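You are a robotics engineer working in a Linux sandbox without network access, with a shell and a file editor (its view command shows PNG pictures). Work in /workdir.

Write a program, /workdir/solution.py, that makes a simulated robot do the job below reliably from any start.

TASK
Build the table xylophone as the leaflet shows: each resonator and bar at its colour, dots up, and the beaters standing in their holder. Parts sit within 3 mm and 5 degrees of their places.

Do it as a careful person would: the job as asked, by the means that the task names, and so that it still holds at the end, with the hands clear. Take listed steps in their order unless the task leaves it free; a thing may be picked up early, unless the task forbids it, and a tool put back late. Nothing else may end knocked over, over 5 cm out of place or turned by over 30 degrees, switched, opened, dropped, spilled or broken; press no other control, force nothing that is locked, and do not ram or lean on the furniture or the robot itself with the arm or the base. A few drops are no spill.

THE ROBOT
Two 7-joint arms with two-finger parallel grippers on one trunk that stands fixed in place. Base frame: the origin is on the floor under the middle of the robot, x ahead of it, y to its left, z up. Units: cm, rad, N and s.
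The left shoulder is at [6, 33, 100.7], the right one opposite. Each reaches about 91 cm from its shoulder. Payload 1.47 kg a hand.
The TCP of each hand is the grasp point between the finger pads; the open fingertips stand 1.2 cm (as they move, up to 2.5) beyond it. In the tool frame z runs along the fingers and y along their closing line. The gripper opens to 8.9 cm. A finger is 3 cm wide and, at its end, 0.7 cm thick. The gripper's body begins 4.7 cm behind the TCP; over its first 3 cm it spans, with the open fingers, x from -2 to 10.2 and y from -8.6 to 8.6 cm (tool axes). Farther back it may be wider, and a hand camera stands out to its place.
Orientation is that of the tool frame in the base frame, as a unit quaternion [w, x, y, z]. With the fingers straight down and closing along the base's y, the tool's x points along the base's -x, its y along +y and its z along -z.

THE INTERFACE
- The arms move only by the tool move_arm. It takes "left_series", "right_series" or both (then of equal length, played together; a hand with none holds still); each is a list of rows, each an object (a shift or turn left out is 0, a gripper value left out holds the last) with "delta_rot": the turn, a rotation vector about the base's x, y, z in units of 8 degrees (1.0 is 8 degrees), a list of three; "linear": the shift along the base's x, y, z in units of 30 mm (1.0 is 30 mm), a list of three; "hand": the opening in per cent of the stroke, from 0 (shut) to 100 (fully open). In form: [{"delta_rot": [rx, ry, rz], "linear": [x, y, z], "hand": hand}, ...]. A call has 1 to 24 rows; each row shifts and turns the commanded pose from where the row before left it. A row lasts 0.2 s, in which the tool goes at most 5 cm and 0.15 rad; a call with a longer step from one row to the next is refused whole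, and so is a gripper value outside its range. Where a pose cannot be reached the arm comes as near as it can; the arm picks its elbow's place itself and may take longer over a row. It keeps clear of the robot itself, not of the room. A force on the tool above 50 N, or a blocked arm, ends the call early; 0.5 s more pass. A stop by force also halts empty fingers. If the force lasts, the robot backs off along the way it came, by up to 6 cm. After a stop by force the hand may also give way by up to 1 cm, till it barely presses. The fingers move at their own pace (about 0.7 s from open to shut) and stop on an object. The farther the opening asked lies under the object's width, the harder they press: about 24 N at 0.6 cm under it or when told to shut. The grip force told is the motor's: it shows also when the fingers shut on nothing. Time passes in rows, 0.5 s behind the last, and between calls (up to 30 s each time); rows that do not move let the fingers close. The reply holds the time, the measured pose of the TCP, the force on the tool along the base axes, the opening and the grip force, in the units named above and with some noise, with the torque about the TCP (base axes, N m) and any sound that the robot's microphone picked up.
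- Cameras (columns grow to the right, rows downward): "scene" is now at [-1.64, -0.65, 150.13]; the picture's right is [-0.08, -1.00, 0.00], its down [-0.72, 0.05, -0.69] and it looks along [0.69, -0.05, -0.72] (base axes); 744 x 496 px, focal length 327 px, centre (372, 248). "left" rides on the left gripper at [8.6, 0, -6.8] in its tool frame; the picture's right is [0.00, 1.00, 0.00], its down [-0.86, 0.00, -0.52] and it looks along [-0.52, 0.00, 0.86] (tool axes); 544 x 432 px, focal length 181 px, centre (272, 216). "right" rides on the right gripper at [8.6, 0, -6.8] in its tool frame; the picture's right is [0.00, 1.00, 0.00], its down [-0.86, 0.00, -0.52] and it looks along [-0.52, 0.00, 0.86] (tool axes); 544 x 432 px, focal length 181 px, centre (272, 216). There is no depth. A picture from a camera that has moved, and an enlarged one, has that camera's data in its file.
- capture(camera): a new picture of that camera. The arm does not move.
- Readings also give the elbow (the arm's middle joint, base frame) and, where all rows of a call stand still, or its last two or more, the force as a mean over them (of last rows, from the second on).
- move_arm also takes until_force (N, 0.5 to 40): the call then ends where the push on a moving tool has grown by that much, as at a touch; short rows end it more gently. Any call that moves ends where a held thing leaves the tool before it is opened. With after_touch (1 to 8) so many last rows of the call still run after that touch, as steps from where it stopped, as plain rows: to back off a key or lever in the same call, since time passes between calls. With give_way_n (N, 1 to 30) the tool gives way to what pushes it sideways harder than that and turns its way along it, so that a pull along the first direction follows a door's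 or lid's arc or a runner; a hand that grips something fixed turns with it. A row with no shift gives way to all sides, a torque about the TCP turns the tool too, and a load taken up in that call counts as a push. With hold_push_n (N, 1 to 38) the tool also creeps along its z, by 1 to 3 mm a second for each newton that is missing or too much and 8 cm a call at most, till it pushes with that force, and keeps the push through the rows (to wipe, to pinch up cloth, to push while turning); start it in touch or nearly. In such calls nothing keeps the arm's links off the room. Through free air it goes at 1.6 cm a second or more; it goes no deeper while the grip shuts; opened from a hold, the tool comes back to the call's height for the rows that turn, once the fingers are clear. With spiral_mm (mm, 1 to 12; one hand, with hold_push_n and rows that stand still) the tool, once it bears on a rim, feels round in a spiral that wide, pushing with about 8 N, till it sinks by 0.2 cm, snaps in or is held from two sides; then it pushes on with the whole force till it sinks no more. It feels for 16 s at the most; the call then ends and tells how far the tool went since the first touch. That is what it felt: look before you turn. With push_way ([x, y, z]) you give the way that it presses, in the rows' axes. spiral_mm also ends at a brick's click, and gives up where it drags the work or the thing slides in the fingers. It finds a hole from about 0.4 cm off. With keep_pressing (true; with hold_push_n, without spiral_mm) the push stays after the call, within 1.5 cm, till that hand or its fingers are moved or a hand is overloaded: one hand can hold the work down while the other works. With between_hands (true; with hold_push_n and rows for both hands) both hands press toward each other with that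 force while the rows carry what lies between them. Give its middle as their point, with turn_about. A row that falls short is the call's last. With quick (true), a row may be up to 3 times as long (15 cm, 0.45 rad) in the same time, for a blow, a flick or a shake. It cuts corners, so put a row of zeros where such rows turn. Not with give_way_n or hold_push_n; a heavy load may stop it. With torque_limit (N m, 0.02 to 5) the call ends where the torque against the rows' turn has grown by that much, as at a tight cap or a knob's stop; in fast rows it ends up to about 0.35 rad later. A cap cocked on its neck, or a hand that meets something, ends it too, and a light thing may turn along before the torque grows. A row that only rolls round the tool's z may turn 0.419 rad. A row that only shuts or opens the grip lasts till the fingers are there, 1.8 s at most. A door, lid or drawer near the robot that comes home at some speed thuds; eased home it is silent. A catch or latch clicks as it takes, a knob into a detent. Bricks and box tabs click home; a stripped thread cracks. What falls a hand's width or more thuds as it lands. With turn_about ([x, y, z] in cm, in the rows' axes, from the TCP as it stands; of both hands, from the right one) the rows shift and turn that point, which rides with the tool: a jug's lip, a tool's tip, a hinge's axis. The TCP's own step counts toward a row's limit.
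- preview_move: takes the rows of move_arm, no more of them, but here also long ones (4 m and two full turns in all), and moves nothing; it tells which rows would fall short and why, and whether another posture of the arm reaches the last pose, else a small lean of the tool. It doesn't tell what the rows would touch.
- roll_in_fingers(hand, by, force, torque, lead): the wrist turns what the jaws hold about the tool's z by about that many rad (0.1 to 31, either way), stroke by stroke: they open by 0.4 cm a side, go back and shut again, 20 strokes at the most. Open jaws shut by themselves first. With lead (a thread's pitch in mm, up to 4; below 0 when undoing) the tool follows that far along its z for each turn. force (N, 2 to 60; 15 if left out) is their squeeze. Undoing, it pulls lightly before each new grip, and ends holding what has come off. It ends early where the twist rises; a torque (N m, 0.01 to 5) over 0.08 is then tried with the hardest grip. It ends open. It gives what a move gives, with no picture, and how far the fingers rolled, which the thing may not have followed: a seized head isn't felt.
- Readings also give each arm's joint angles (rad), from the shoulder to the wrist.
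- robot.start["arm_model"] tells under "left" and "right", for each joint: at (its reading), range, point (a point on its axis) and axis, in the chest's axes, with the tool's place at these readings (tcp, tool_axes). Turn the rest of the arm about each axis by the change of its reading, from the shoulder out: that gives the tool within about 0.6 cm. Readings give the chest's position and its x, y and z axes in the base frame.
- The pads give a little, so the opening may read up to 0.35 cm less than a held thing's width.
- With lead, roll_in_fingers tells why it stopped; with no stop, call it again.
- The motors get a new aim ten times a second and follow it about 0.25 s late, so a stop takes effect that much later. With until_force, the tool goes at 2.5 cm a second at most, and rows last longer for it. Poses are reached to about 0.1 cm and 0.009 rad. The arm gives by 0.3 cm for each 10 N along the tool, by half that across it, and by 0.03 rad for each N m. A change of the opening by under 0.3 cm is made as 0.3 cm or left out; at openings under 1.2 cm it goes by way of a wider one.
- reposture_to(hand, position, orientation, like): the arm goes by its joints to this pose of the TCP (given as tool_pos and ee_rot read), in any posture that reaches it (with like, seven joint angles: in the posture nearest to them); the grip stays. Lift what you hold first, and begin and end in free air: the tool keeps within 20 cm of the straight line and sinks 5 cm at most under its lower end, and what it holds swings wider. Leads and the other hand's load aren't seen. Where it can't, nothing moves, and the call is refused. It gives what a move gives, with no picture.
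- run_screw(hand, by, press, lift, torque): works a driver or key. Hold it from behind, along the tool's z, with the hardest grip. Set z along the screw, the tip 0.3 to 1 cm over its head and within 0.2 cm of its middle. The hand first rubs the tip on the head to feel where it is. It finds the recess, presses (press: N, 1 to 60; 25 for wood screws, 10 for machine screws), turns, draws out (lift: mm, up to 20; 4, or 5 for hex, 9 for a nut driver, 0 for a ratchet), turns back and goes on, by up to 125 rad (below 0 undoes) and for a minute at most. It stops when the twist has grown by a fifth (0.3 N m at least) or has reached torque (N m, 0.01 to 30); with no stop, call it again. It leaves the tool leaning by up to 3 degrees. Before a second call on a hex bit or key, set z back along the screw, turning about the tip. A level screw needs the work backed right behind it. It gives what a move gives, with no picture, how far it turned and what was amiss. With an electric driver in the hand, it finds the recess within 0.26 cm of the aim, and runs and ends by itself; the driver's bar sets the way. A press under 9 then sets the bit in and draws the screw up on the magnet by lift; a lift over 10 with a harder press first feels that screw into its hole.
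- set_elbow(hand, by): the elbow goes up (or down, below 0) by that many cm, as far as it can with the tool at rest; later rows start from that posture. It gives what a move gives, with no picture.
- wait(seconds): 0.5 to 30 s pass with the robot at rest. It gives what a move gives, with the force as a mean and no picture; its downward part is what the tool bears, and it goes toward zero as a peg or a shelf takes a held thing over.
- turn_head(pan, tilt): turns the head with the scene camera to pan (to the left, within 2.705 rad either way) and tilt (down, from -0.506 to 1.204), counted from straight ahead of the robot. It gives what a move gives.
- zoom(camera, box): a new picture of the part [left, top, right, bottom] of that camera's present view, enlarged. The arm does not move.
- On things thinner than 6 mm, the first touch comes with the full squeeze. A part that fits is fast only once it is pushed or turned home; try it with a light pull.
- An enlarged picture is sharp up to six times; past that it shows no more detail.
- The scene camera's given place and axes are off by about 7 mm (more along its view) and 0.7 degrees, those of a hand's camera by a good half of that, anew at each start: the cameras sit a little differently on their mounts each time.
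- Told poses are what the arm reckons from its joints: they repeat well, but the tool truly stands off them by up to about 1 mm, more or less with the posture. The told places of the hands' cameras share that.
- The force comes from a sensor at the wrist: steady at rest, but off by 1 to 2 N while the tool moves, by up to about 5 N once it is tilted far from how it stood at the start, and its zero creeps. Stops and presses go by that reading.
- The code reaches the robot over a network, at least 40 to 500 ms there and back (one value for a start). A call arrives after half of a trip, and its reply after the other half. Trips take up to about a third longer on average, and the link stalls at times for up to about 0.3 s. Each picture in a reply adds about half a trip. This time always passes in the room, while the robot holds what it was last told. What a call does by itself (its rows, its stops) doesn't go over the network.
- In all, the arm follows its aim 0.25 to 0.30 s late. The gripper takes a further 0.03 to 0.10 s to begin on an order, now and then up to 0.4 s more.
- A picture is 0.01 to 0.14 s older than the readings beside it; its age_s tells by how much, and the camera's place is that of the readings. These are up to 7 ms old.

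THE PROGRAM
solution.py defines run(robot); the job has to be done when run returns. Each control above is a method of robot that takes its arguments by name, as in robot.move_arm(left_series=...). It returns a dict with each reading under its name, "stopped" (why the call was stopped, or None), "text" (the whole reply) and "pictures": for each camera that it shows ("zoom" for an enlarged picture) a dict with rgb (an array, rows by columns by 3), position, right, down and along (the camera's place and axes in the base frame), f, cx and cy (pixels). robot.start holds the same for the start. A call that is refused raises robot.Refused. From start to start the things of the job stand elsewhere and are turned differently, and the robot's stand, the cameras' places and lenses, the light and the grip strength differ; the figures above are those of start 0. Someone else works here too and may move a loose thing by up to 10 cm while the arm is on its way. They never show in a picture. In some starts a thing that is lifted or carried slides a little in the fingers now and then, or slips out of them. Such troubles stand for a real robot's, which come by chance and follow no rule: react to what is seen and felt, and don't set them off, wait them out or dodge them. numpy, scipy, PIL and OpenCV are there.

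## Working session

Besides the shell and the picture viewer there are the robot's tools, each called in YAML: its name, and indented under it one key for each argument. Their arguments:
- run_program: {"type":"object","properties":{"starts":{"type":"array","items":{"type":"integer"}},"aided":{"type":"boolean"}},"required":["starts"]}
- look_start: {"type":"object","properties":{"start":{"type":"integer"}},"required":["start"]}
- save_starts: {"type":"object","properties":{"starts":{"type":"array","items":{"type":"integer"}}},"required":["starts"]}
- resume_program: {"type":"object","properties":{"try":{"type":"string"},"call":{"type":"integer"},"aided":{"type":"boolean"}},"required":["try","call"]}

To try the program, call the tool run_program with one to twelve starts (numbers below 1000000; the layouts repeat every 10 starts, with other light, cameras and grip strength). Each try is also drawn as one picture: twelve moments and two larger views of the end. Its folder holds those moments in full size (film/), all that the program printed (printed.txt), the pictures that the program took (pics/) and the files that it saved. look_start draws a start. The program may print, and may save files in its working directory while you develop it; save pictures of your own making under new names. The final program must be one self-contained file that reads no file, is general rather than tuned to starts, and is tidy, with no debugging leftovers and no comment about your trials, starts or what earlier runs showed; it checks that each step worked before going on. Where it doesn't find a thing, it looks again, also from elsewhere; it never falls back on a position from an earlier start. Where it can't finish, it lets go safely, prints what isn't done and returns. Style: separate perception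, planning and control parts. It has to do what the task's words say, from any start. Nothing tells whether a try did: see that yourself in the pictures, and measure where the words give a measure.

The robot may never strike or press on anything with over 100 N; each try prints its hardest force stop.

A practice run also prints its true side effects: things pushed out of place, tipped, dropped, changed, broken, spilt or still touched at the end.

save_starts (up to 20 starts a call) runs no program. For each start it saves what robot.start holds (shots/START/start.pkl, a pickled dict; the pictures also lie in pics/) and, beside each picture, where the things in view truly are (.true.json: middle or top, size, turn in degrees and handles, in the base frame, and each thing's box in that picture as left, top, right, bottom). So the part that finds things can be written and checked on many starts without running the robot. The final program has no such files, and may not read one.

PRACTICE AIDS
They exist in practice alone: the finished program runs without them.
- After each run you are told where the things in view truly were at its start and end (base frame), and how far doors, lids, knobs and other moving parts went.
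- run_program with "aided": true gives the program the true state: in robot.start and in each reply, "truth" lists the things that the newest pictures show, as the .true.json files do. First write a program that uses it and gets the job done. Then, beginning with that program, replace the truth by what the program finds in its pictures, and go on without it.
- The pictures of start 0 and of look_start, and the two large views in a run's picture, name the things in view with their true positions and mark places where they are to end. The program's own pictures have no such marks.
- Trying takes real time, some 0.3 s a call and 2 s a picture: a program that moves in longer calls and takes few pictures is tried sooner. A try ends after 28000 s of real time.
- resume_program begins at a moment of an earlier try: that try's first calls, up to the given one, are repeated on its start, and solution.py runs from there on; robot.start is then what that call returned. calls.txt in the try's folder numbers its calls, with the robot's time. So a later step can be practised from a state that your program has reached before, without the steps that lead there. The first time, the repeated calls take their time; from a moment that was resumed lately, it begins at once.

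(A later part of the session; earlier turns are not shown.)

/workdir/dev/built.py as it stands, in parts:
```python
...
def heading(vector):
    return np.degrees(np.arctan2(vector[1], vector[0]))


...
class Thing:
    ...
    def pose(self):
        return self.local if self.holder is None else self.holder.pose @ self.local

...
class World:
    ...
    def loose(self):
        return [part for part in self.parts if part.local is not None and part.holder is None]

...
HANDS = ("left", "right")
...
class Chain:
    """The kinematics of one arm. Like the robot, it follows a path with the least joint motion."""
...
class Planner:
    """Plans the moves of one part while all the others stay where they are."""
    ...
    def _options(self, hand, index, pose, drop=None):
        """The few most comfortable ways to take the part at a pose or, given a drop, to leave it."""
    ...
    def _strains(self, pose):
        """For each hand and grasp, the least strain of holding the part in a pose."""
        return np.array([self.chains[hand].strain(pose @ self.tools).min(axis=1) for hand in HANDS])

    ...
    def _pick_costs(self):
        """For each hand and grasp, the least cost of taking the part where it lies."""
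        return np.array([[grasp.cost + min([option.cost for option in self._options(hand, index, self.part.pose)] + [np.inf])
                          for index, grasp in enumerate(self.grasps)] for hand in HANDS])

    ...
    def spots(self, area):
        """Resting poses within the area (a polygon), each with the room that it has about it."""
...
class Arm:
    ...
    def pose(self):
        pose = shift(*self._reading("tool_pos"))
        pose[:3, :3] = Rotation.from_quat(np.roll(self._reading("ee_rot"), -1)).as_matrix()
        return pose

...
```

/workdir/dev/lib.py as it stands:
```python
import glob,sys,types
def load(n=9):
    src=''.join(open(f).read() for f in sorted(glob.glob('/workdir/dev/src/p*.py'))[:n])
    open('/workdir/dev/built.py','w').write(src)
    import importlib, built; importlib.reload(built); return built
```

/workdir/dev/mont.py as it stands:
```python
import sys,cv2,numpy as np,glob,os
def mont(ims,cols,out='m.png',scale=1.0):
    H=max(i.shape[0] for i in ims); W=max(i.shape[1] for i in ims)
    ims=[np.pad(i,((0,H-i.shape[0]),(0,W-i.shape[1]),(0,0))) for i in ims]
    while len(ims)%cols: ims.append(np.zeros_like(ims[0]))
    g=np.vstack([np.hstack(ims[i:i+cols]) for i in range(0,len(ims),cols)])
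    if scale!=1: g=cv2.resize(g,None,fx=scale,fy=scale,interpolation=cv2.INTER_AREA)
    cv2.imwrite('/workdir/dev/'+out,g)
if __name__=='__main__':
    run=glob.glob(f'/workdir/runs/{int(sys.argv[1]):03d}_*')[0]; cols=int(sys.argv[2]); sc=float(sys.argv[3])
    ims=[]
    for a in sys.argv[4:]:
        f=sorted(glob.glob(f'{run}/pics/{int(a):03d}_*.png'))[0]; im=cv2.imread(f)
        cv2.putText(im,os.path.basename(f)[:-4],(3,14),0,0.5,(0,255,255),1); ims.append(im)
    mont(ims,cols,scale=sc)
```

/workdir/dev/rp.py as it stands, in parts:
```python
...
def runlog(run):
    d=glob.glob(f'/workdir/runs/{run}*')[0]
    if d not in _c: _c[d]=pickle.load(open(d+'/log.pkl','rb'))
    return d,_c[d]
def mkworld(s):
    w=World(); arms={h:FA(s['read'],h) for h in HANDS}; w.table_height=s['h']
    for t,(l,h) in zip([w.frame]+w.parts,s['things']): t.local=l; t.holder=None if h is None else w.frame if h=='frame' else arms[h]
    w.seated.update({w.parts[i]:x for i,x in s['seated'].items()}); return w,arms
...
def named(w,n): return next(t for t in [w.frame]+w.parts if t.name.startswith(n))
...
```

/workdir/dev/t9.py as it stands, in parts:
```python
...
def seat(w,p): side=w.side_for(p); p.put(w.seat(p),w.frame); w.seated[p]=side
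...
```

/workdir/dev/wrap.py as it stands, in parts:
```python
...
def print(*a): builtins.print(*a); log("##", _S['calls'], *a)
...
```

```bash
cd /workdir/dev; cat src/p4_planning*
```

```text
# ======================================================================================
# Planning
# ======================================================================================

HANDS = ("left", "right")
READY_X, READY_HEIGHT, USUAL_TABLE_HEIGHT = 60.0, 32.0, 75.0


def pointing(azimuth, pitch):
    """The tool pitched forward from straight down, its camera on top and its fingers level."""
    return turn(Z, azimuth) @ turn(Y, -pitch) @ turn(X, 180)


def above(tool, height):
    """The tool drawn up by a height, along the faces of its finger pads."""
    way = Z - tool[2, 1] * tool[:3, 1]
    return shift(*way * height / way[2]) @ tool


class Chain:
    """The kinematics of one arm. Like the robot, it follows a path with the least joint motion."""

    LONGEST_STRETCH, TOOL_LENGTH, WRIST_OFFSET = 63.6, 24.7, 7.6

    def __init__(self, model, chest):
        self.axes, self.points = unit(np.array(model["axis"], float)), np.array(model["point"]) + chest
        self.zero, self.limits = np.array(model["at"]), np.array(model["range"])
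        self.tool = shift(*np.add(model["tcp"], chest))
        self.tool[:3, :3] = Rotation.from_matrix(np.transpose(model["tool_axes"])).as_matrix()
        self.shoulder = self.points[0]

    def forward(self, joints):
        """The tool's pose, and each joint's axis and a point on it."""
        rotation, offset, axes, points = np.eye(3), np.zeros(3), [], []
        for axis, point, angle in zip(self.axes, self.points, joints - self.zero):
            axes.append(rotation @ axis)
            points.append(rotation @ point + offset)
            rotation = rotation @ cv2.Rodrigues(axis * angle)[0]
            offset = points[-1] - rotation @ point
        pose = shift(*offset)
        pose[:3, :3] = rotation
        return pose @ self.tool, np.array(axes), np.array(points)

    def solve(self, joints, target, rounds):
        """Joints near the given ones that reach the target, with the points of the arm; or None."""
        for _ in range(rounds):
            pose, axes, points = self.forward(joints)
            error = np.r_[target[:3, 3] - pose[:3, 3], 25 * cv2.Rodrigues(target[:3, :3] @ pose[:3, :3].T)[0].ravel()]
            if norm(error) < 0.05:
                return joints, points
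            jacobian = np.c_[np.cross(axes, pose[:3, 3] - points), 25 * axes].T
            step = jacobian.T @ np.linalg.solve(jacobian @ jacobian.T + 0.3 * np.eye(6), error)
            joints = joints + step * min(1, 0.5 / np.abs(step).max())
        return None

    def strain(self, poses):
        """How uncomfortable each pose of the tool is; infinite where it is of no use."""
        reach, fingers = poses[..., :3, 3] - self.shoulder, poses[..., :3, 2]
        along = (reach * fingers).sum(axis=-1)
        across = norm(reach - along[..., None] * fingers, axis=-1)
        stretch = np.hypot(along - self.TOOL_LENGTH, across - self.WRIST_OFFSET)
        slant = norm(fingers[..., :2], axis=-1) - (fingers[..., :2] * unit(reach[..., :2])).sum(axis=-1)
        roll = np.abs(poses[..., 2, 1])
        usable = (stretch < self.LONGEST_STRETCH) & (slant < 1.0) & (fingers[..., 2] < -0.3) & (roll < 0.45)
        return np.where(usable, np.maximum(stretch - 59, 0) ** 2 / 25 + 1.5 * slant + roll, np.inf)

    def postures(self, pose):
        """Some postures with the elbow up that reach the pose."""
        found = []
        wrists = ((0, 0.5), (0, -0.5), (1.2, 0.6), (-1.2, 0.6))
        for (swing, elbow), (roll, bend) in product(((0.3, 0), (0.7, -0.7), (-0.1, 0.7)), wrists):
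            seed = np.array([swing, 0.6, elbow, 1.6, roll, bend, -roll])
            relative = inv(self.forward(seed)[0]) @ pose
            seed[6] += np.arctan2(relative[1, 0] - relative[0, 1], relative[0, 0] + relative[1, 1]) * self._roll_sign()
            solved = self.solve(seed, pose, 30)
            if solved:
                joints = np.where(self.limits[:, 1] > np.pi, solved[0], (solved[0] + np.pi) % (2 * np.pi) - np.pi)
                if all(np.abs(joints - other).max() > 0.25 for other in found):
                    found.append(joints)
        return found

    def _roll_sign(self):
        return np.sign(self.axes[6] @ self.tool[:3, 2])

    def follow(self, joints, poses, obstacles):
        """How awkward it is to follow the poses from these joints, and the joints at each; or None."""
        track, arms = [], []
        for pose in poses:
            solved = self.solve(joints, pose, 8)
            if not solved or np.abs(solved[0] - joints).max() > 0.6:
                return None
            joints, points = solved
            if np.minimum(joints - self.limits[:, 0], self.limits[:, 1] - joints).min() < 0.12:
                return None
            track.append(joints)
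            arms.append(points)
        track, arms = np.array(track), np.array(arms)
        elbows, wrists = arms[:, 3], arms[:, 4]
        forearms = np.concatenate([wrists + share * (elbows - wrists) for share in (0, 0.2, 0.5, 1)])
        room = obstacles.distance(forearms, 12).min() - 6.5
        inward = (np.sign(self.shoulder[1]) * (self.shoulder[1] - elbows[:, 1])).max()
        if room < 0 or inward > 22 or track[:, 5].min() < -1.3:
            return None
        margin = np.minimum(track - self.limits[:, 0], self.limits[:, 1] - track).min()
        steps = np.abs(np.diff(track, axis=0, prepend=track[:1]))
        cost = (np.exp(-margin / 0.25) + 0.5 * np.exp(-room / 1.5) + 2 * steps.max() + 0.03 * steps.sum()
                + 0.03 * max(inward - 5, 0) + 0.03 * max(self.shoulder[2] - elbows[:, 2].min(), 0))
        return cost, track

    def posture_for(self, waypoints, obstacles):
        """The best posture at the first waypoint for following them all, with its cost; or None."""
        backwards = poses_along(waypoints, 3.0, 6.0)[::-1]
        options = [self.follow(joints, backwards, obstacles) for joints in self.postures(backwards[0])]
        return min(((cost, track[-1]) for cost, track in filter(None, options)), key=lambda option: option[0], default=None)


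# The tool's pose in the part's frame, the part's width there, and the openings worth trying.
Grasp = namedtuple("Grasp", "pose width openings cost")


def grasp_at(corner, pitch, width, plays, cost, rest=np.eye(4)):
    """The grasp that puts the lowest corner of the fingers at a point of the resting part."""
    pose = inv(shift(*-rest[:3, 3]) @ rest) @ pointing(0, pitch)
    pose[:3, 3] = corner - pose[:3, :3] @ (-1.5, 0, finger_tip(width))
    return Grasp(pose, width, [round(width + play, 1) for play in plays], cost)


def grasps_for(part):
    if isinstance(part, Resonator):
        width, plays = 2 * part.RADIUS, (1.5, 0.9, 0.45)
        standing = [grasp_at(((pitch - 45) / 100, 0, -1.2), pitch, width, plays, abs(pitch - 50) / 50)
                    for pitch in (50, 58, 42, 34, 26, 66)]
        lying = [grasp_at((-1.0, 0, way * (1.5 - pitch / 30) - 0.65), pitch, width, plays, 0.5 + abs(pitch - 50) / 100,
                          turn(Z, 90 - 90 * way) @ part.rests[1])
                 for way, pitches in ((1, (55, 45, 20, 0)), (-1, (40, 20, 0))) for pitch in pitches]
        return standing + lying
    if isinstance(part, Rail):
        return [grasp_at((0.4, pins * part.PIN_SPACING, part.FELT + 0.3), pitch, part.PIN_SPACING + 2 * part.PIN, (1.6, 0.8),
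                         abs(pitch - 58) / 20 + 2 * abs(pins)) for pitch in (58, 52, 63) for pins in (0, -1, 1)]
    if isinstance(part, Bar):
        return [grasp_at((-back, 0, -0.9), pitch, 2 * part.HALF_WIDTH, (1.3, 0.8, 0.36), abs(pitch - 56) / 25 + back ** 2 / 25)
                for pitch in (56, 62, 66, 48, 38, 25) for back in (0.0, 1.5, 3.0, 4.5, 6.0, 7.5) if back < part.half_length - 1.5]
    rest = part.rests[0]
    return [grasp_at((floor - moved(rest, -down * Z)[2], 0, -down), pitch, 2 * part.STICK, (2.4, 1.6, 0.9),
                     abs(pitch - 42) / 40 + abs(down - 8) / 15 + 2 * (floor - 0.2), rest)
            for pitch in (42, 52, 30) for down in (8.0, 5.5, 3.2) for floor in (0.2, 0.4, 0.58, 0.76)]


@lru_cache(maxsize=None)
def hand_skin(width):
    fingers, rest = gripper(width)
    return (np.concatenate([skin(solid, 0.6) for solid in fingers]),
            np.concatenate([skin(solid, 1.7) for solid in rest]))


def hand_room(obstacles, pose, width):
    """The hand's distance from the obstacles beyond the least that is allowed."""
    fingers, rest = hand_skin(round(width, 1))
    room = obstacles.distance(moved(pose, fingers), 2.5).min() + 0.03
    return room if room < 0 else min(room, obstacles.distance(moved(pose, rest), 3.0).min() - 0.35)


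def route(obstacles, start, end, width, lifts, load=None):
    """The lowest free way up, across and down, as waypoints; lifts are the least at both ends."""
    for height in np.arange(min(start[2, 3] + lifts[0], end[2, 3] + lifts[1]), 122, 1.5):
        first, last = (above(pose, max(lift, height - pose[2, 3])) for pose, lift in zip((start, end), lifts))
        for back in (0, 5):
            across = [first, shift(-back) @ first, last] if back else [first, last]
            if all(hand_room(obstacles, pose, width) > 1.0
                   and (load is None or obstacles.distance(moved(pose, load), 2).min() > 1.4)
                   for pose in poses_along(across, 2.0, 6.0)[1:]):
                upright = poses_along([start, first], 1.2, 6.0)[1:] + poses_along([end, last], 1.2, 6.0)[1:]
                free = all(hand_room(obstacles, pose, width) > 0 for pose in upright)
                return [start] + across + [end] if free else None
    return None


def release_for(obstacles, pose, grasp, drop):
    """The least height above a pose, with the opening, at which the hand can let go; or None."""
    for height in np.arange(0.1, drop + 0.01, 0.3):
        for opening in grasp.openings:
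            room = hand_room(obstacles, above(pose, height), opening)
            if room > (0 if opening == grasp.openings[-1] else 0.25):
                return height, opening, room
    return None


def ready_above(pose, table_height):
    """A pose high above and short of everything, in which the arm may change its posture."""
    return shift(min(READY_X - pose[0, 3], 0), 0, table_height + READY_HEIGHT - pose[2, 3]) @ pose


def way_out(world, pose, width):
    """Waypoints that take an empty hand from a pose to a ready pose."""
    obstacles, ready = world.obstacles(), ready_above(pose, world.table_height)
    routes = (route(obstacles, pose @ shift(z=-back), ready, width, (3.0, 0)) for back in (0, 4, 8))
    return next(filter(None, routes), [above(pose, 12), ready])


def viewpoints(frame_pose, side):
    """Two quite different poses from which a hand (side 1: the left) sees the whole frame."""
    x, y, z = frame_pose[:3, 3]
    return [shift(x - 9, y + 14 * side, z + 15) @ pointing(-35 * side, 40),
            shift(x - 8, y + 3 * side, z + 13) @ pointing(-20 * side, 45) @ turn(Z, -45 * side)]


def search_poses(table_height, side):
    """Poses from which a hand (side 1: the left) sees its half of the table, also behind things."""
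    return [shift(x, y * side, table_height + 24) @ pointing(azimuth * side, pitch)
            for x, y, azimuth, pitch in ((58, 8, -10, 35), (62, 40, 0, 40), (76, 34, -10, 55))]


def seat_viewpoint(world, part):
    """The nearer hand, and a pose from which it sees a part's seat."""
    x, y, _ = world.seat(part)[:3, 3]
    return HANDS[int(y < 0)], shift(x - 8, y, world.table_height + 25) @ pointing(0, 50)


def lookout(world, part, hover, eye):
    """The tool's pose from which to aim: for a beater, one that shows its tip clear of other wood."""
    if isinstance(part, Beater):
        others, tip = Solids(world.solids([part], 0.6)), moved(part.local, part.mating_points())
        for offset in sorted(lattice(0, np.arange(-7, 1), (0, 2, 4)), key=norm):
            pose = shift(*offset) @ hover
            if not others.hide(moved(pose, eye), moved(pose, 3 * tip - 2 * eye))[0]:
                return pose
    return hover


def next_offset(misses):
    """The sideways offset from the aim that is likeliest to find the seat, after those that missed it."""
    offsets = lattice(np.linspace(-0.5, 0.5, 21), np.linspace(-0.5, 0.5, 21), 0)
    odds = np.exp(-norm(offsets, axis=1) / 0.15)
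    for miss in misses:
        odds *= 1 - 0.85 * np.exp(-(norm((offsets - miss)[:, :2], axis=1) / 0.11) ** 2)
    return offsets[odds.argmax()]


# approach: from the ready pose down to the grasp; carry: from the grasp to the release.
Plan = namedtuple("Plan", "cost hand part grasp opening joints approach carry spot")
Option = namedtuple("Option", "cost pose opening")


class Planner:
    """Plans the moves of one part while all the others stay where they are."""

    def __init__(self, world, chains, part, failed=(), ahead=False):
        self.world, self.chains, self.part = world, chains, part
        self.failed = [(plan.hand, plan.carry[0], plan.carry[-1]) for plan in failed if plan.part is part]
        self.obstacles, self.grasps = world.obstacles([part], ahead), grasps_for(part)
        self.points = np.concatenate([skin(solid, 1.0) for solid in part.solids])
        twists = np.array([turn(Z, twist) for twist in part.twists])
        self.tools = twists @ np.array([grasp.pose for grasp in self.grasps])[:, None]
        self.known = {}

    def _pick(self, tool, grasp):
        for opening in grasp.openings:
            room = hand_room(self.obstacles, tool, opening)
            if room > 0.12:
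                return Option(0.7 * np.exp(-room / 0.3) + 0.3 * np.exp(grasp.width - opening), tool, opening)
        return None

    def _place(self, tool, grasp, drop):
        release = release_for(self.obstacles, tool, grasp, drop)
        if not release:
            return None
        height, opening, room = release
        return Option(0.25 * height + 0.3 * np.exp(-room / 0.3), above(tool, height), opening)

    def _options(self, hand, index, pose, drop=None):
        """The few most comfortable ways to take the part at a pose or, given a drop, to leave it."""
        key = hand, index, pose.tobytes(), drop
            tools, grasp = pose @ self.tools[index], self.grasps[index]
            strains, self.known[key] = self.chains[hand].strain(tools), []
            for strain, tool in sorted(zip(strains, tools), key=lambda pair: pair[0]):
                if strain == np.inf or len(self.known[key]) == 5:
                    break
                option = self._pick(tool, grasp) if drop is None else self._place(tool, grasp, drop)
                if option:
                    self.known[key].append(option._replace(cost=option.cost + strain))

    def _strains(self, pose):
        """For each hand and grasp, the least strain of holding the part in a pose."""
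        return np.array([self.chains[hand].strain(pose @ self.tools).min(axis=1) for hand in HANDS])

    def _bounds(self, start, goal):
        """For each hand and grasp, a lower bound on the cost of a transfer from reach alone."""
        return [grasp.cost for grasp in self.grasps] + self._strains(start) + self._strains(goal)

    def _pick_costs(self):
        """For each hand and grasp, the least cost of taking the part where it lies."""
        return np.array([[grasp.cost + min([option.cost for option in self._options(hand, index, self.part.pose)] + [np.inf])
                          for index, grasp in enumerate(self.grasps)] for hand in HANDS])

    def _pairings(self, start, goal, drop, limit):
        """The ways to take the part at the start and let it go at the goal, cheapest first."""
        bounds, found = self._bounds(start, goal), []
        for bound, (side, index) in sorted(zip(bounds.ravel(), np.ndindex(bounds.shape))) + [(limit, (0, 0))]:
            found.sort(key=lambda pairing: pairing[0])
            while found and found[0][0] < min(bound + 0.6, limit):
                yield found.pop(0)
            if bound >= limit:
                return
            hand, grasp = HANDS[side], self.grasps[index]
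            for pick in self._options(hand, index, start):
                found += [(grasp.cost + pick.cost + place.cost + gap_between(pick.pose, place.pose)[1] / 300, hand, grasp, pick, place)
                          for place in self._options(hand, index, goal, drop)]

    def transfer(self, start, spot=None, limit=10.0):
        """A plan that takes the part from the start to its seat, or to a spot on the table; or None."""
        part, tried = self.part, []
        goal, entry, drop = (self.world.seat(part), part.entry, part.drop) if spot is None else (spot, 0.0, 0.15)
        for cost, hand, grasp, pick, place in self._pairings(start, goal, drop, limit):
            if any(hand == other and gap_between(pick.pose, a)[1] + gap_between(place.pose, b)[1] < 15
                   and gap_between(pick.pose, a)[0] < 1 for other, a, b in tried + self.failed):
                continue
            tried.append((hand, pick.pose, place.pose))
            carry = route(self.obstacles, pick.pose, place.pose, grasp.width, (2.0, entry + 1.5), moved(inv(grasp.pose), self.points))
            ready = ready_above(pick.pose, self.world.table_height)
            approach = carry and route(self.obstacles, ready, pick.pose, pick.opening, (0, 9.0))
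            posture = approach and self.chains[hand].posture_for(approach + carry[1:], self.obstacles)
            if posture:
                return Plan(cost, hand, part, grasp, pick.opening, posture[1], approach, carry, spot)
            if len(tried) > 14:
                break
        return None

    def spots(self, area):
        """Resting poses within the area (a polygon), each with the room that it has about it."""
        shape = np.concatenate([skin(solid, 2.5) for solid in self.part.solids])
        places = lattice(np.arange(50, 80, 2.5), np.arange(-42, 43, 6), self.world.table_height)
        others, found = Solids(self.world.solids([self.part])), []
        for place, lay in product(places, self.part.lays):
            spot = shift(*place - moved(lay, shape).mean(axis=0) * (1, 1, 0)) @ lay
            points = moved(spot, shape)
            ends = points[np.r_[points[:, :2].argmin(axis=0), points[:, :2].argmax(axis=0)], :2]
            inside = min(cv2.pointPolygonTest(area, tuple(end), True) for end in ends)
            if inside > -0.5:
                found.append((spot, others.distance(points, min(inside + 2.5, 5.0)).min()))
        return [(spot, room) for spot, room in found if room > 2.0]

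    def by_way_of_table(self, area, limit, onward=None):
        """A plan that lays the part on a spot from which this or an onward planner gets it to its seat; or None."""
        start, seat, onward, picks = self.part.pose, self.world.seat(self.part), onward or self, self._pick_costs()
        ranked = [((picks + self._strains(spot)).min() + self._bounds(spot, seat).min() + 3 / room, spot)
                  for spot, room in self.spots(area) if gap_between(spot, start) > (1.0, 0)]
        for bound, spot in sorted(ranked, key=lambda option: option[0])[:20]:
            plan = bound < np.inf and onward.transfer(spot, limit=limit) and self.transfer(start, spot, limit)
            if plan:
                return plan
        return None

    def aside(self, area, crowd):
        """A plan that lays the part on a roomy spot, well away from a crowd of solids; or None."""
        start, picks = self.part.pose, self._pick_costs()
        ranked = [((picks + self._strains(spot)).min() + 6 / room, spot) for spot, room in self.spots(area)
                  if crowd.distance(moved(spot, self.points), 8.0).min() > 7.0]
        plans = (self.transfer(start, spot) for bound, spot in sorted(ranked, key=lambda option: option[0])[:10] if bound < np.inf)
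        return next(filter(None, plans), None)


def plan_next(world, chains, parts, area, failed):
    """A plan for one of the parts: an easy way before an awkward one, straight before roundabout."""
    planners = [Planner(world, chains, part, failed) for part in parts]
    for limit in (2.6, 10.0):
        for planner in planners:
            if plan := planner.transfer(planner.part.pose, limit=limit):
                return plan
        for planner in planners:
            if plan := planner.by_way_of_table(area, limit + 0.6):
                return plan
    return plan_next(world, chains, parts, area, []) if failed else plan_room(world, chains, parts, area)


def plan_ahead(world, chains, part, area):
    """A plan that moves a part which will be hard to get at once the bars overhang the table; or None."""
    now, later = Planner(world, chains, part), Planner(world, chains, part, ahead=True)
    if later.transfer(part.pose, limit=1.5):
        return None
    return now.by_way_of_table(area, 3.2, later) or now.by_way_of_table(area, 10.0, later)


def plan_room(world, chains, parts, area):
    """A plan that takes the nearest neighbour of the parts out of the way; or None."""
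    crowd = Solids([solid for part in parts for solid in posed(part.pose, part.solids)])
    planners = [Planner(world, chains, other) for other in world.loose() if other not in parts]
    gaps = [crowd.distance(moved(planner.part.pose, planner.points), 6.0).min() for planner in planners]
    for gap, planner in sorted(zip(gaps, planners), key=lambda pair: pair[0]):
        plan = gap < 6.0 and planner.aside(area, crowd)
        if plan:
            return plan
    return None
```

```bash
cd /workdir/dev; cat src/p5_control* src/p6_job*; cat t9.py
```

```text
# ======================================================================================
# Control
# ======================================================================================

STROKE, ROW_CM, ROW_DEGREES, MOST_ROWS = 8.9, 3.0, 8.0, 24
BRISK, CAREFUL, CREEPING = (3.5, 7.0), (1.5, 4.0), (0.2, 1.0)
PARK_JOINTS = (-0.13, -0.87, -0.6, 2.62, 0.05, 0.65, -0.73)


class Setback(Exception):
    """A step didn't work out, and has to be planned and tried anew."""


class Link:
    """Calls the robot and keeps its newest readings."""

    def __init__(self, robot):
        self.robot, self.readings = robot, dict(robot.start)

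    def call(self, control, **arguments):
        try:
            reply = getattr(self.robot, control)(**arguments)
        except self.robot.Refused as refusal:
            raise Setback(f"{control} was refused: {refusal}") from None
        self.readings.update(reply)
        return reply


class Arm:
    """Moves one hand. Rows count from the commanded pose, which is kept as aim."""

    def __init__(self, link, hand):
        self.link, self.hand, self.side = link, hand, 1 if hand == "left" else -1
        self.aim, self.parked = self.pose, False

    def _reading(self, name):
        return self.link.readings[f"{self.hand}_{name}"]

    @property
    def pose(self):
        pose = shift(*self._reading("tool_pos"))
        pose[:3, :3] = Rotation.from_quat(np.roll(self._reading("ee_rot"), -1)).as_matrix()
        return pose

    @property
    def width(self):
        return self._reading("width")

    def _play(self, rows, **options):
        self.parked = False
        return self.link.call("move_arm", **{f"{self.hand}_series": rows}, **options)["stopped"]

    def follow(self, waypoints, pace=BRISK, opening=None, **options):
        """Goes through the waypoints, resting at each; tells whether it got to the last."""
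        poses = [self.aim]
        for waypoint in waypoints:
            if gap_between(poses[-1], waypoint) > (1e-3, 1e-3):
                poses += poses_along([poses[-1], waypoint], *pace)[1:] + [waypoint]
        steps = [step_between(start, end) for start, end in zip(poses, poses[1:])] or [np.zeros(6)]
        rows = [{"linear": list(step[:3] / ROW_CM), "delta_rot": list(step[3:] / ROW_DEGREES)} for step in steps]
        if opening is not None:
            rows[0]["hand"] = min(100 * opening / STROKE, 100)
        for first in range(0, len(rows), MOST_ROWS):
            stopped = self._play(rows[first:first + MOST_ROWS], **options)
            self.aim = poses[min(first + MOST_ROWS, len(poses) - 1)]
            distance, angle = gap_between(self.pose, self.aim)
            if stopped or distance > 0.6 or angle > 2.5:
                self.aim = self.pose
                return False
        return True

    def go(self, waypoints, pace=BRISK, opening=None):
        if not self.follow(waypoints, pace, opening):
            raise Setback(f"the {self.hand} arm didn't get through: {self.link.readings['stopped'] or 'out of reach'}")

    def align(self, target, points, tolerance):
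        """Goes to the target so that the given points (tool frame) end within a tolerance sideways."""
        self.go([target], CAREFUL)
        for _ in range(5):
            errors = (moved(target, points) - moved(self.pose, points))[:, :2]
            if norm(errors, axis=1).max() < tolerance:
                return
            step = np.r_[errors.mean(axis=0), 0, 0, 0, 0]
            if norm(errors - step[:2], axis=1).max() > tolerance / 2:
                step[5] = step_between(self.pose, target)[5]
            self.go([nudged(self.aim, step)], CAREFUL)

    def lower(self, depth, force=5.0, pace=CREEPING):
        """Goes down by a depth or till it touches; gives the part of the depth that is left."""
        goal = above(self.pose, -depth)[2, 3]
        self.follow([above(self.aim, -depth)], pace, until_force=force)
        return self.pose[2, 3] - goal

    def grip(self, opening):
        self._play([{"hand": float(np.clip(100 * opening / STROKE, 0, 100))}])

    def _swing(self, pose, **options):
        orientation = np.roll(Rotation.from_matrix(pose[:3, :3]).as_quat(), 1)
        self.link.call("reposture_to", hand=self.hand, position=pose[:3, 3].tolist(),
                       orientation=orientation.tolist(), **options)
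        self.aim, self.parked = self.pose, False

    def reposture(self, pose, joints):
        """Goes to a pose in the posture of these joints, by a detour where the direct way is refused."""
        halfway = nudged(self.pose, step_between(self.pose, pose) / 2)
        for detour in ([], [halfway], [pose], [raised(halfway, 8)]):
            with suppress(Setback):
                for stop in detour:
                    self._swing(stop)
                self._swing(pose, like=list(map(float, joints)))
                if gap_between(self.pose, pose)[0] < 2:
                    return
        raise Setback(f"the {self.hand} arm can't change its posture")

    def park(self):
        """From a ready pose to one beside the table, out of the scene camera's sight."""
        self.reposture(shift(38, 56 * self.side, 108) @ pointing(0, 45), PARK_JOINTS)
        self.parked = True


class Cameras:
    """Takes pictures and makes views of them, with what is known of each camera's faults."""

    def __init__(self, link, arms, world):
        self.link, self.arms, self.world = link, arms, world
        self.mounts, self.tints = dict.fromkeys(("scene", *HANDS), np.eye(4)), {}

    def _view(self, camera, picture):
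        blockers = []
        if camera in self.arms:
            fingers, rest = gripper(round(self.arms[camera].width, 1))
            blockers = posed(self.arms[camera].pose, fingers + rest[:-1], 0.05)
        view = View(picture, self.mounts[camera], blockers)
        self.tints.setdefault(camera, view.balance(self.world.table_height or USUAL_TABLE_HEIGHT, self.tints.get(camera)))
        return view

    def look(self, camera):
        return self._view(camera, self.link.call("capture", camera=camera)["pictures"][camera])

    def close_up(self, camera, whole, point, magnify=3.0):
        """An enlarged view about a point of the camera's whole view."""
        size = whole.size / magnify
        corner = np.clip(whole.project(np.array(point, float))[0] - size / 2, 0, whole.size - size)
        reply = self.link.call("zoom", camera=camera, box=np.r_[corner, corner + size].tolist())
        return self._view(camera, reply["pictures"]["zoom"])

    def scene(self, points, pan=0.0, tilt=0.8):
        """Enlarged views of the scene camera, one about each point."""
        self.link.call("turn_head", pan=pan, tilt=tilt)
        whole = self.look("scene")
        return [self.close_up("scene", whole, point) for point in points]


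# ======================================================================================
# The job
# ======================================================================================

TABLE_POINTS = [(68, y, USUAL_TABLE_HEIGHT + 2) for y in (0, 38, -38)]
HEAD_POSES = ((0.0, 0.8), (0.35, 0.65), (-0.35, 0.9))
MOST_MISSES, MOST_SETBACKS = 12, 7


class Stuck(Exception):
    """The job can't be finished."""


class Builder:
    def __init__(self, robot):
        self.link, self.world = Link(robot), World()
        self.arms = {hand: Arm(self.link, hand) for hand in HANDS}
        self.cameras = Cameras(self.link, self.arms, self.world)
        chest = np.array(robot.start["chest position"])
        self.chains = {hand: Chain(robot.start["arm_model"][hand], chest) for hand in HANDS}
        self.area = self.gripped = None

    # ---- Getting about

    def withdraw(self, arm):
        pose = arm.pose
        if not arm.parked and self.world.table_height and gap_between(pose, ready_above(pose, self.world.table_height))[0] > 3:
            if not arm.follow(way_out(self.world, pose, arm.width)):
                arm.follow([ready_above(arm.pose, self.world.table_height)], CAREFUL)

    def park(self, *hands):
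        for arm in map(self.arms.get, hands):
            if not arm.parked:
                self.withdraw(arm)
                arm.park()

    def set_out(self, hand, pose, joints):
        """Clears the other hand away and takes this one to a ready pose, in the given posture."""
        self.park(*[other for other in HANDS if other != hand])
        self.withdraw(self.arms[hand])
        self.arms[hand].reposture(pose, joints)
        return self.arms[hand]

    def visit(self, hand, poses):
        """Views of the open hand's camera from each of the poses."""
        waypoints = [ready_above(poses[0], self.world.table_height)] + poses
        posture = self.chains[hand].posture_for(waypoints, self.world.obstacles())
        if not posture:
            raise Setback(f"the {hand} arm can't get to its viewpoints")
        arm = self.set_out(hand, waypoints[0], posture[1])
        for pose in poses:
            arm.go([pose], opening=STROKE)
            yield self.cameras.look(hand)

    # ---- Finding things

    def sight_frame(self, view, doubt=STANDING):
        pose = follow_frame(self.world, view, doubt)
        if pose is None:
            raise Setback("the frame isn't where it was")
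        self.world.frame.put(pose)

    def find_frame(self):
        """Looks for the bare frame, which also gives the table's height."""
        world = self.world
        for pan, tilt in HEAD_POSES:
            views = self.cameras.scene(TABLE_POINTS[:1], pan, tilt)
            pose = search(world, world.frame, views, USUAL_TABLE_HEIGHT + np.arange(-9, 10, 1.5), within_reach, UNCALIBRATED)
            if pose is not None:
                return world.stand_frame(pose)
        raise Setback("the frame isn't to be seen")

    def calibrate_hand(self, hand):
        """Finds how the hand's camera sits on its mount, and where the frame is as it sees it."""
        world, frame, arm, sightings = self.world, self.world.frame, self.arms[hand], []
        for view in self.visit(hand, viewpoints(frame.pose, arm.side)):
            self.sight_frame(view, UNCALIBRATED)
            sightings += [(frame_marks(world, view, frame.pose), None), (finger_marks(view, arm.pose, arm.width), arm.pose)]
        self.cameras.mounts[hand], pose = calibrate(sightings, levelled(frame.pose), (2, 2, 2, 0.03, 0.03, 2))
        world.stand_frame(pose)

    def calibrate_scene(self):
        world, known = self.world, self.world.frame.pose
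        view, = self.cameras.scene([known[:3, 3]])
        self.sight_frame(view, UNCALIBRATED)
        self.cameras.mounts["scene"], _ = calibrate([(frame_marks(world, view, world.frame.pose), None)], known, [1e-3] * 6)
        world.stand_frame(known)

    def get_bearings(self):
        """Finds the frame and calibrates all cameras on it."""
        self.park(*HANDS)
        self.find_frame()
        for hand in HANDS:
            self.calibrate_hand(hand)
        self.park(*HANDS)
        self.calibrate_scene()

    def look_for_lost(self, views):
        world = self.world
        for part in world.lost():
            pose = search(world, part, views, [world.table_height], within_reach)
            if pose is not None:
                world.note(part, pose)

    def check_seat(self, part, view):
        """Notes a part that the view shows in its seat, or astray above it; tells whether it is seated."""
        world = self.world
        self.sight_frame(view)
        if (pose := seated_pose(world, part, view)) is not None:
            world.note_seated(part, pose)
        elif (pose := astray_pose(world, part, view)) is not None:
            part.put(pose)
        else:
            part.forget()
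        return part in world.seated

    def visit_seat(self, part):
        hand, pose = seat_viewpoint(self.world, part)
        self.check_seat(part, *self.visit(hand, [pose]))

    def survey(self, due=()):
        """Checks where the loose parts are and looks for the lost ones; those that are due may be in their seats."""
        world = self.world
        self.park(*HANDS)
        views = self.cameras.scene(TABLE_POINTS)
        with suppress(Setback):
            self.sight_frame(views[0])
        for part in world.loose():
            if not any(quality(view, part, track(world, part, [view], part.pose, RESTING, 0.5)) > 0.45 for view in views):
                part.forget()
        self.look_for_lost(views)
        for pan, tilt in HEAD_POSES[1:]:
            if world.lost():
                self.look_for_lost(self.cameras.scene(TABLE_POINTS, pan, tilt))
        for part in due:
            if part in world.lost():
                self.visit_seat(part)
        for arm in self.arms.values():
            if any(part in due for part in world.lost()):
                for view in self.visit(arm.hand, search_poses(world.table_height, arm.side)):
                    self.look_for_lost([view])

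    def inspect(self):
        """Looks over the bars and beaters, and from close by at any that isn't plainly in its seat."""
        world = self.world
        self.park(*HANDS)
        view, = self.cameras.scene([world.frame.pose[:3, 3]])
        self.sight_frame(view)
        for part in [part for part in world.bars + world.beaters if seated_pose(world, part, view) is None]:
            del world.seated[part]
            part.forget()
            self.visit_seat(part)

    def watch(self, arm, part, neighbours):
        """Looks anew at a part that the hand is heading for; tells whether things are much as they were."""
        world, view, calm = self.world, self.cameras.look(arm.hand), True
        others = [other for other in world.loose() if other is not part and in_plain_view(world, other, view)]
        for thing in [part] + others * neighbours:
            before, pose = thing.pose, follow_loose(world, thing, view)
            if pose is not None:
                world.note(thing, pose)
                distance, angle = gap_between(thing.like(thing.pose, before), before)
                calm &= distance < 1.0 and angle < 6
            elif thing is part:
                part.forget()
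                return False
        return calm

    # ---- Moving a part

    def take(self, arm, plan):
        part, grasp = plan.part, plan.grasp
        planned, in_hand = plan.carry[0] @ inv(grasp.pose), inv(grasp.pose)
        self.set_out(plan.hand, plan.approach[0], plan.joints)
        arm.go(plan.approach[1:-1] + [above(plan.carry[0], 9.0)], opening=plan.opening)
        for height in (9.0, 2.5):
            if not self.watch(arm, part, height > 5):
                raise Setback("things aren't where they were")
            target = part.like(part.pose, planned) @ inv(in_hand)
            arm.align(above(target, 2.5), np.zeros((1, 3)), 0.3 if height > 5 else min((plan.opening - grasp.width) / 5, 0.15))
        if isinstance(part, Beater):
            arm.lower(arm.pose[2, 3] - target[2, 3] - 0.4)
            arm.lower(0.9, 3.0, (0.1, 1.0))
            arm.go([above(arm.aim, 0.15)], CAREFUL)
        else:
            arm.lower(arm.pose[2, 3] - target[2, 3], pace=(0.4, 1.0))
        if arm.pose[2, 3] > target[2, 3] + 0.45:
            raise Setback(f"the fingers met something beside the {part.name}")
        arm.grip(grasp.width - 1.0)
        if not -0.45 < arm.width - grasp.width < 0.3:
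            arm.grip(plan.opening)
            raise Setback(f"the fingers didn't get the {part.name}")
        held = inv(arm.pose) @ part.like(part.pose, planned)
        centred = np.r_[0, (in_hand - held)[1, 3], 0, 0, 0, 0]
        self.gripped = nudged(held, centred)
        part.put(arm.pose @ self.gripped, arm)

    def holds(self, arm, plan):
        return arm.width > plan.grasp.width - 0.5

    def sight_held(self, arm, plan, *views):
        pose = follow_held(self.world, plan.part, views, arm.pose @ self.gripped) if self.holds(arm, plan) else None
        if pose is None:
            raise Setback(f"the {plan.part.name} isn't in the fingers as it was")
        plan.part.put(pose, arm)
        distance, angle = gap_between(plan.part.local, self.gripped)
        if distance > 0.2 or angle > 2:
            self.gripped = plan.part.local

    def tool_for(self, part, goal):
        """The tool's pose that brings the held part to the goal."""
        return part.like(goal, part.pose) @ inv(part.local)

    def aim(self, arm, plan):
        """Looks at the held part and the frame from close by; gives the tool's pose that seats the part."""
        world, part = self.world, plan.part
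        for _ in range(4):
            view = self.cameras.look(arm.hand)
            self.sight_held(arm, plan, view)
            self.sight_frame(view)
            seated = self.tool_for(part, world.seat(part))
            hover = raised(seated, part.entry + 0.45)
            station = lookout(world, part, hover, moved(inv(arm.pose), view.eye))
            if gap_between(arm.pose, station)[0] < (0.8 if station is hover else 1.6):
                break
            arm.go([station], CAREFUL)
        return self.aim_closely(arm, plan, view) if isinstance(part, Beater) else seated

    def aim_closely(self, arm, plan, view):
        """The same for a beater, from a close-up. A stick that grazes the rim swings towards the hand, hence the lead."""
        world, beater = self.world, plan.part
        tip, = moved(beater.pose, beater.mating_points())
        close_up = self.cameras.close_up(arm.hand, view, tip)
        self.sight_held(arm, plan, view, close_up)
        world.frame.put(follow_hole(world, beater, close_up))
        lead = 0.08 * unit((tip - view.eye) * (1, 1, 0))
        return shift(*lead) @ self.tool_for(beater, world.seat(beater))

    def insert(self, arm, plan):
        """Lowers the held part into its seat, as far as the hand has room to let go; gives the opening."""
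        world, part, misses = self.world, plan.part, []
        while len(misses) < MOST_MISSES:
            seated = self.aim(arm, plan)
            hover, points = raised(seated, part.entry + 0.45), moved(part.local, part.mating_points())
            arm.align(shift(*next_offset(misses)) @ hover, points, 0.07)
            misses.append((moved(arm.pose, points) - moved(hover, points)).mean(axis=0))
            release = release_for(world.obstacles([part]), seated, plan.grasp, part.drop)
            height, opening, _ = release or (part.drop, plan.grasp.openings[-1], 0)
            left = arm.lower(arm.pose[2, 3] - seated[2, 3] - height)
            expected, view = part.pose, self.cameras.look(arm.hand)
            self.sight_held(arm, plan, view)
            seat = part.like(world.seat(part), part.pose)
            errors = moved(part.pose, part.mating_points()) - moved(seat, part.mating_points())
            if max(left + height, errors[:, 2].max()) < max(height + 0.3, part.entry - part.hold):
                return opening
            if isinstance(part, Beater):
                rim = moved(seat, part.mating_points())[0, 2] + part.entry
                self.gripped = inv(arm.pose) @ by_touch(part, expected, view.eye, rim)
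            arm.go([raised(arm.aim, hover[2, 3] - arm.pose[2, 3] + 0.3)], CAREFUL)
        raise Setback(f"the {part.name} doesn't go in")

    def fit(self, arm, plan):
        world, part = self.world, plan.part
        arm.grip(self.insert(arm, plan))
        part.put(part.like(world.seat(part), part.pose))
        for rise in (5.0, 3.0):
            arm.go([raised(arm.aim, rise)], CAREFUL)
            if self.check_seat(part, self.cameras.look(arm.hand)):
                return
        raise Setback(f"the {part.name} isn't in its seat")

    def lay(self, arm, plan, spot):
        """Sets the held part down on a spot of the table that the hand is above, and lets go."""
        part = plan.part
        with suppress(Setback):
            self.sight_held(arm, plan, self.cameras.look(arm.hand))
        arm.follow([above(self.tool_for(part, spot), 0.8)], CAREFUL)
        arm.lower(1.4, 3.0, (0.12, 1.0))
        part.put(part.like(spot, part.pose))
        arm.grip(plan.opening)
        arm.go([above(arm.aim, 4.0)], CAREFUL)

    def put_back(self, arm, plan):
        """Takes the held part back the way it came."""
        way = plan.carry[1:-1]
        last = np.argmin([gap_between(arm.pose, pose)[0] for pose in way])
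        arm.follow([above(arm.aim, max(way[last][2, 3] - arm.pose[2, 3], 0))], CAREFUL)
        arm.follow(way[last::-1] + [above(plan.carry[0], 2.0)])
        self.lay(arm, plan, plan.carry[0] @ inv(plan.grasp.pose))

    def carry_out(self, plan):
        arm, part = self.arms[plan.hand], plan.part
        try:
            self.take(arm, plan)
            arm.go([above(arm.aim, 2.0)], CAREFUL)
            arm.go(plan.carry[1:-1] + [above(plan.carry[-1], 1.2 + (part.entry if plan.spot is None else 0))])
            if plan.spot is None:
                self.fit(arm, plan)
            else:
                self.lay(arm, plan, plan.spot)
        finally:
            if part.holder is arm and self.holds(arm, plan):
                self.put_back(arm, plan)
            elif part.holder is arm:
                part.forget()

    # ---- The steps of the leaflet

    def complete(self, step):
        """Seats all parts of a step, and looks over the table anew after each setback."""
        world, failed, unsure = self.world, [], False
        for _ in range(2 * len(step) + 2 * MOST_SETBACKS):
            plan = None
            try:
                if unsure or any(part in step for part in world.lost()):
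                    self.survey(step)
                if all(part in world.seated for part in step):
                    return
                known = [part for part in world.loose() if part in step]
                plan = known and plan_next(world, self.chains, known, self.area, failed)
                if not plan and unsure:
                    break
                unsure = not plan
                if plan:
                    self.carry_out(plan)
            except Setback as setback:
                print(f"Trying again: {setback}.")
                failed, unsure = failed + [plan] * bool(plan), True
        raise Stuck("no way was found for the " + " and the ".join(part.name for part in step if part not in world.seated))

    def clear_overhang(self):
        """Moves the beaters that would be hard to get at once the bars are on."""
        world = self.world
        for beater in world.beaters:
            for _ in range(3):
                try:
                    if beater in world.loose() and (plan := plan_ahead(world, self.chains, beater, self.area)):
                        self.carry_out(plan)
                    break
                except Setback as setback:
                    print(f"Trying again: {setback}.")
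                    self.survey()

    def get_ready(self):
        for _ in range(3):
            try:
                self.get_bearings()
                self.survey()
                corners = [moved(part.pose, skin(part.solids[0], 9))[:, :2] for part in [self.world.frame] + self.world.loose()]
                self.area = cv2.convexHull(np.concatenate(corners).astype(np.float32))
                return
            except Setback as setback:
                print(f"Trying again: {setback}.")
        raise Stuck("the robot can't get its bearings")

    def build(self):
        world = self.world
        self.get_ready()
        for step in (world.resonators[:4], world.resonators[4:], world.rails):
            self.complete(step)
        self.clear_overhang()
        for _ in range(3):
            for step in (world.bars[:4], world.bars[4:], world.beaters):
                self.complete(step)
            self.inspect()
            if len(world.seated) == len(world.parts):
                return


def run(robot):
    builder = Builder(robot)
    try:
        builder.build()
    except (Stuck, Setback) as reason:
        print(f"Stopped: {reason}.")
    with suppress(Setback):
        builder.park(*HANDS)
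    missing = [part.name for part in builder.world.parts if part not in builder.world.seated]
    print("Not in place: " + ", ".join(missing) if missing else "The xylophone is built.")
import lib; B=lib.load(4); from built import *
import pickle,time,sys
np.set_printoptions(precision=2,suppress=True,linewidth=170)
cal=pickle.load(open('cal.pkl','rb')); lay=pickle.load(open('lay.pkl','rb'))
S=pickle.load(open('/workdir/shots/0/start.pkl','rb'))
chains={h:Chain(S['arm_model'][h],np.array(S['chest position'])) for h in HANDS}
def world(s):
    w=World(); w.frame.put(levelled(cal[s]['frame'])); w.table_height=w.frame.pose[2,3]-9.44
    for th,p in zip(w.resonators+w.bars+w.rails+w.beaters,lay[s]):
        if isinstance(th,Bar) and p[0,0]<0: p=p@turn(Z,180)
        th.put(p)
    return w
def desc(T): return f"az{heading(T[:3,2]):.0f} p{np.degrees(np.arccos(-T[2,2])):.0f} r{np.degrees(np.arcsin(T[2,1])):.0f}"
def show(p,t): 
    print(f"  {p.part.name:16s}{p.hand[0]} {'STAGE '+str(p.spot[:2,3].round(0)) if p.spot is not None else ''} c{p.cost:.1f}/{p.grasp.cost:.1f} pick {desc(p.carry[0])} o{p.opening} place {desc(p.carry[-1])} lift{p.carry[1][2,3]-p.carry[0][2,3]:.0f} {time.time()-t:.1f}s")
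def seat(w,p): side=w.side_for(p); p.put(w.seat(p),w.frame); w.seated[p]=side
def sim(w,verbose=True,skip=0,stop=9):
    area=cv2.convexHull(np.concatenate([moved(p.pose,skin(p.solids[0],9))[:,:2] for p in w.parts+[w.frame]]).astype(np.float32)); st=[]
    for k,step in enumerate((w.resonators[:4],w.resonators[4:],sorted(w.rails,key=lambda r:r.pose[0,3]),w.bars[:4],w.bars[4:],w.beaters)[:stop]):
        todo=list(step); n=0
        if k<skip: [seat(w,p) for p in todo]; continue
        if k==3:
            for b in 2*w.beaters:
                t=time.time(); plan=plan_ahead(w,chains,b,area)
                if plan: print(' A',end=''); show(plan,t); b.put(plan.spot)
        while todo:
            t=time.time(); plan=plan_next(w,chains,todo,area,[]); n+=1
            if not plan or n>12: plan=None; print('  FAIL',[p.name for p in todo],round(time.time()-t)); 
            elif verbose or plan.spot is not None or plan.cost>2 or k==5: show(plan,t)
            for p in ([plan.part] if plan else list(todo)):
                if plan and plan.spot is not None: p.put(plan.spot)
                else: seat(w,p); todo.remove(p)
if __name__=='__main__':
    for s in map(int,sys.argv[3:]): print(s); sim(world(s),int(sys.argv[1]),int(sys.argv[2]))
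```

```bash
cd /workdir/dev; cat lib.py; cat > t31.py <<'E'
from t9 import *
from rp import runlog,mkworld,named
d,L=runlog(sys.argv[1]); s=L['end']; w,_=mkworld(s); area=s['area']
chains={h:Chain(L['model'][h],np.array(s['read']['chest position'])) for h in HANDS}
p=named(w,sys.argv[2])
print(w.frame.pose[:3,3],heading(w.frame.pose[:3,0]),[ (q.name,q.pose[:3,3].round(1),round(heading(q.pose[:3,0]))) for q in w.loose()], [q.name for q in w.seated if isinstance(q,Bar)])
P=Planner(w,chains,p)
print('pick',P._pick_costs())
print('seat strain',P._strains(w.seat(p)))
print('place',[[len(P._options(h,i,w.seat(p),p.drop)) for i in range(len(P.grasps))] for h in HANDS])
print(len(P.spots(area)))
E
export OMP_NUM_THREADS=1; python3 t31.py 020_start28 "purple b"; python3 t31.py 020_start29 "teal b"
```

```text
import glob,sys,types
def load(n=9):
    src=''.join(open(f).read() for f in sorted(glob.glob('/workdir/dev/src/p*.py'))[:n])
    open('/workdir/dev/built.py','w').write(src)
    import importlib, built; importlib.reload(built); return built
[78.3   0.76 83.49] 0.793328187050649 [('purple bar', array([71.9, 46.5, 75.5]), 3), ('beater 1', array([56.1, 21.9, 75.3]), 84), ('beater 2', array([55.9,  1.1, 75.3]), -63)] []
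pick [[0.23 0.32 0.59 1.04 1.67 0.48 0.57 0.84 1.29 1.92 0.64 0.73 1.   1.45 2.08 0.55 0.64 0.91 1.36 1.99 0.94 1.03 1.3  1.75 2.38 1.45 1.54 1.81 2.26 2.89]
 [ inf  inf  inf  inf  inf  inf  inf  inf  inf  inf  inf  inf  inf  inf  inf  inf  inf  inf  inf  inf  inf  inf  inf  inf  inf  inf  inf  inf  inf  inf]]
seat strain [[0.34 0.22 0.21 0.22 0.22 0.25 0.22 0.23 0.23 0.24 0.23 0.23 0.23 0.24 0.25 0.64 0.38 0.23 0.19 0.2   inf  inf 0.66 0.39 0.23  inf  inf  inf  inf  inf]
 [0.06 0.06 0.06 0.06 0.06 0.06 0.06 0.06 0.07 0.07 0.06 0.06 0.07 0.07 0.07 0.05 0.05 0.05 0.06 0.06 0.04 0.04 0.04 0.05 0.05 0.07 0.03 0.03 0.03 0.03]]
place [[0, 0, 0, 0, 0, 0, 0, 0, 0, 0, 0, 0, 0, 0, 0, 0, 0, 0, 0, 0, 0, 0, 0, 0, 0, 0, 0, 0, 0, 0], [0, 0, 0, 0, 0, 0, 0, 0, 0, 0, 0, 0, 0, 0, 0, 0, 0, 0, 0, 0, 0, 0, 0, 0, 0, 0, 0, 0, 0, 0]]
253
[82.48  2.27 83.6 ] 9.454005557687323 [('teal bar', array([ 73.7, -48.3,  75.3]), 8), ('beater 1', array([53.8,  0.6, 75.2]), 38), ('beater 2', array([ 54.8, -20.8,  75.2]), 32)] []
pick [[ inf  inf  inf  inf  inf  inf  inf  inf  inf  inf  inf  inf  inf  inf  inf  inf  inf  inf  inf  inf  inf  inf  inf  inf  inf  inf  inf  inf  inf  inf]
 [0.33 0.42 0.69 1.15 1.78 0.58 0.67 0.95 1.4  2.03 0.75 0.84 1.11 1.57 2.2  0.63 0.72 1.   1.45 2.08 1.01 1.1  1.37 1.83 2.46 1.51 1.6  1.87 2.32 2.95]]
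seat strain [[0.27 0.2  0.21 0.22 0.23 0.22 0.22 0.23 0.23 0.24 0.22 0.23 0.23 0.24 0.25 0.51 0.3  0.2  0.19 0.2   inf 0.86 0.53 0.3  0.19  inf  inf  inf  inf  inf]
 [0.04 0.04 0.05 0.05 0.05 0.04 0.05 0.05 0.05 0.05 0.05 0.05 0.05 0.05 0.05 0.08 0.04 0.04 0.04 0.04 0.6  0.25 0.07 0.03 0.04  inf  inf  inf 0.74 0.34]]
place [[0, 0, 0, 0, 0, 0, 0, 0, 0, 0, 0, 0, 0, 0, 0, 0, 0, 0, 0, 0, 0, 0, 0, 0, 0, 0, 0, 0, 0, 0], [0, 0, 0, 0, 0, 0, 0, 0, 0, 0, 0, 0, 0, 0, 0, 0, 0, 0, 0, 0, 0, 0, 0, 0, 0, 0, 0, 0, 0, 0]]
356
```

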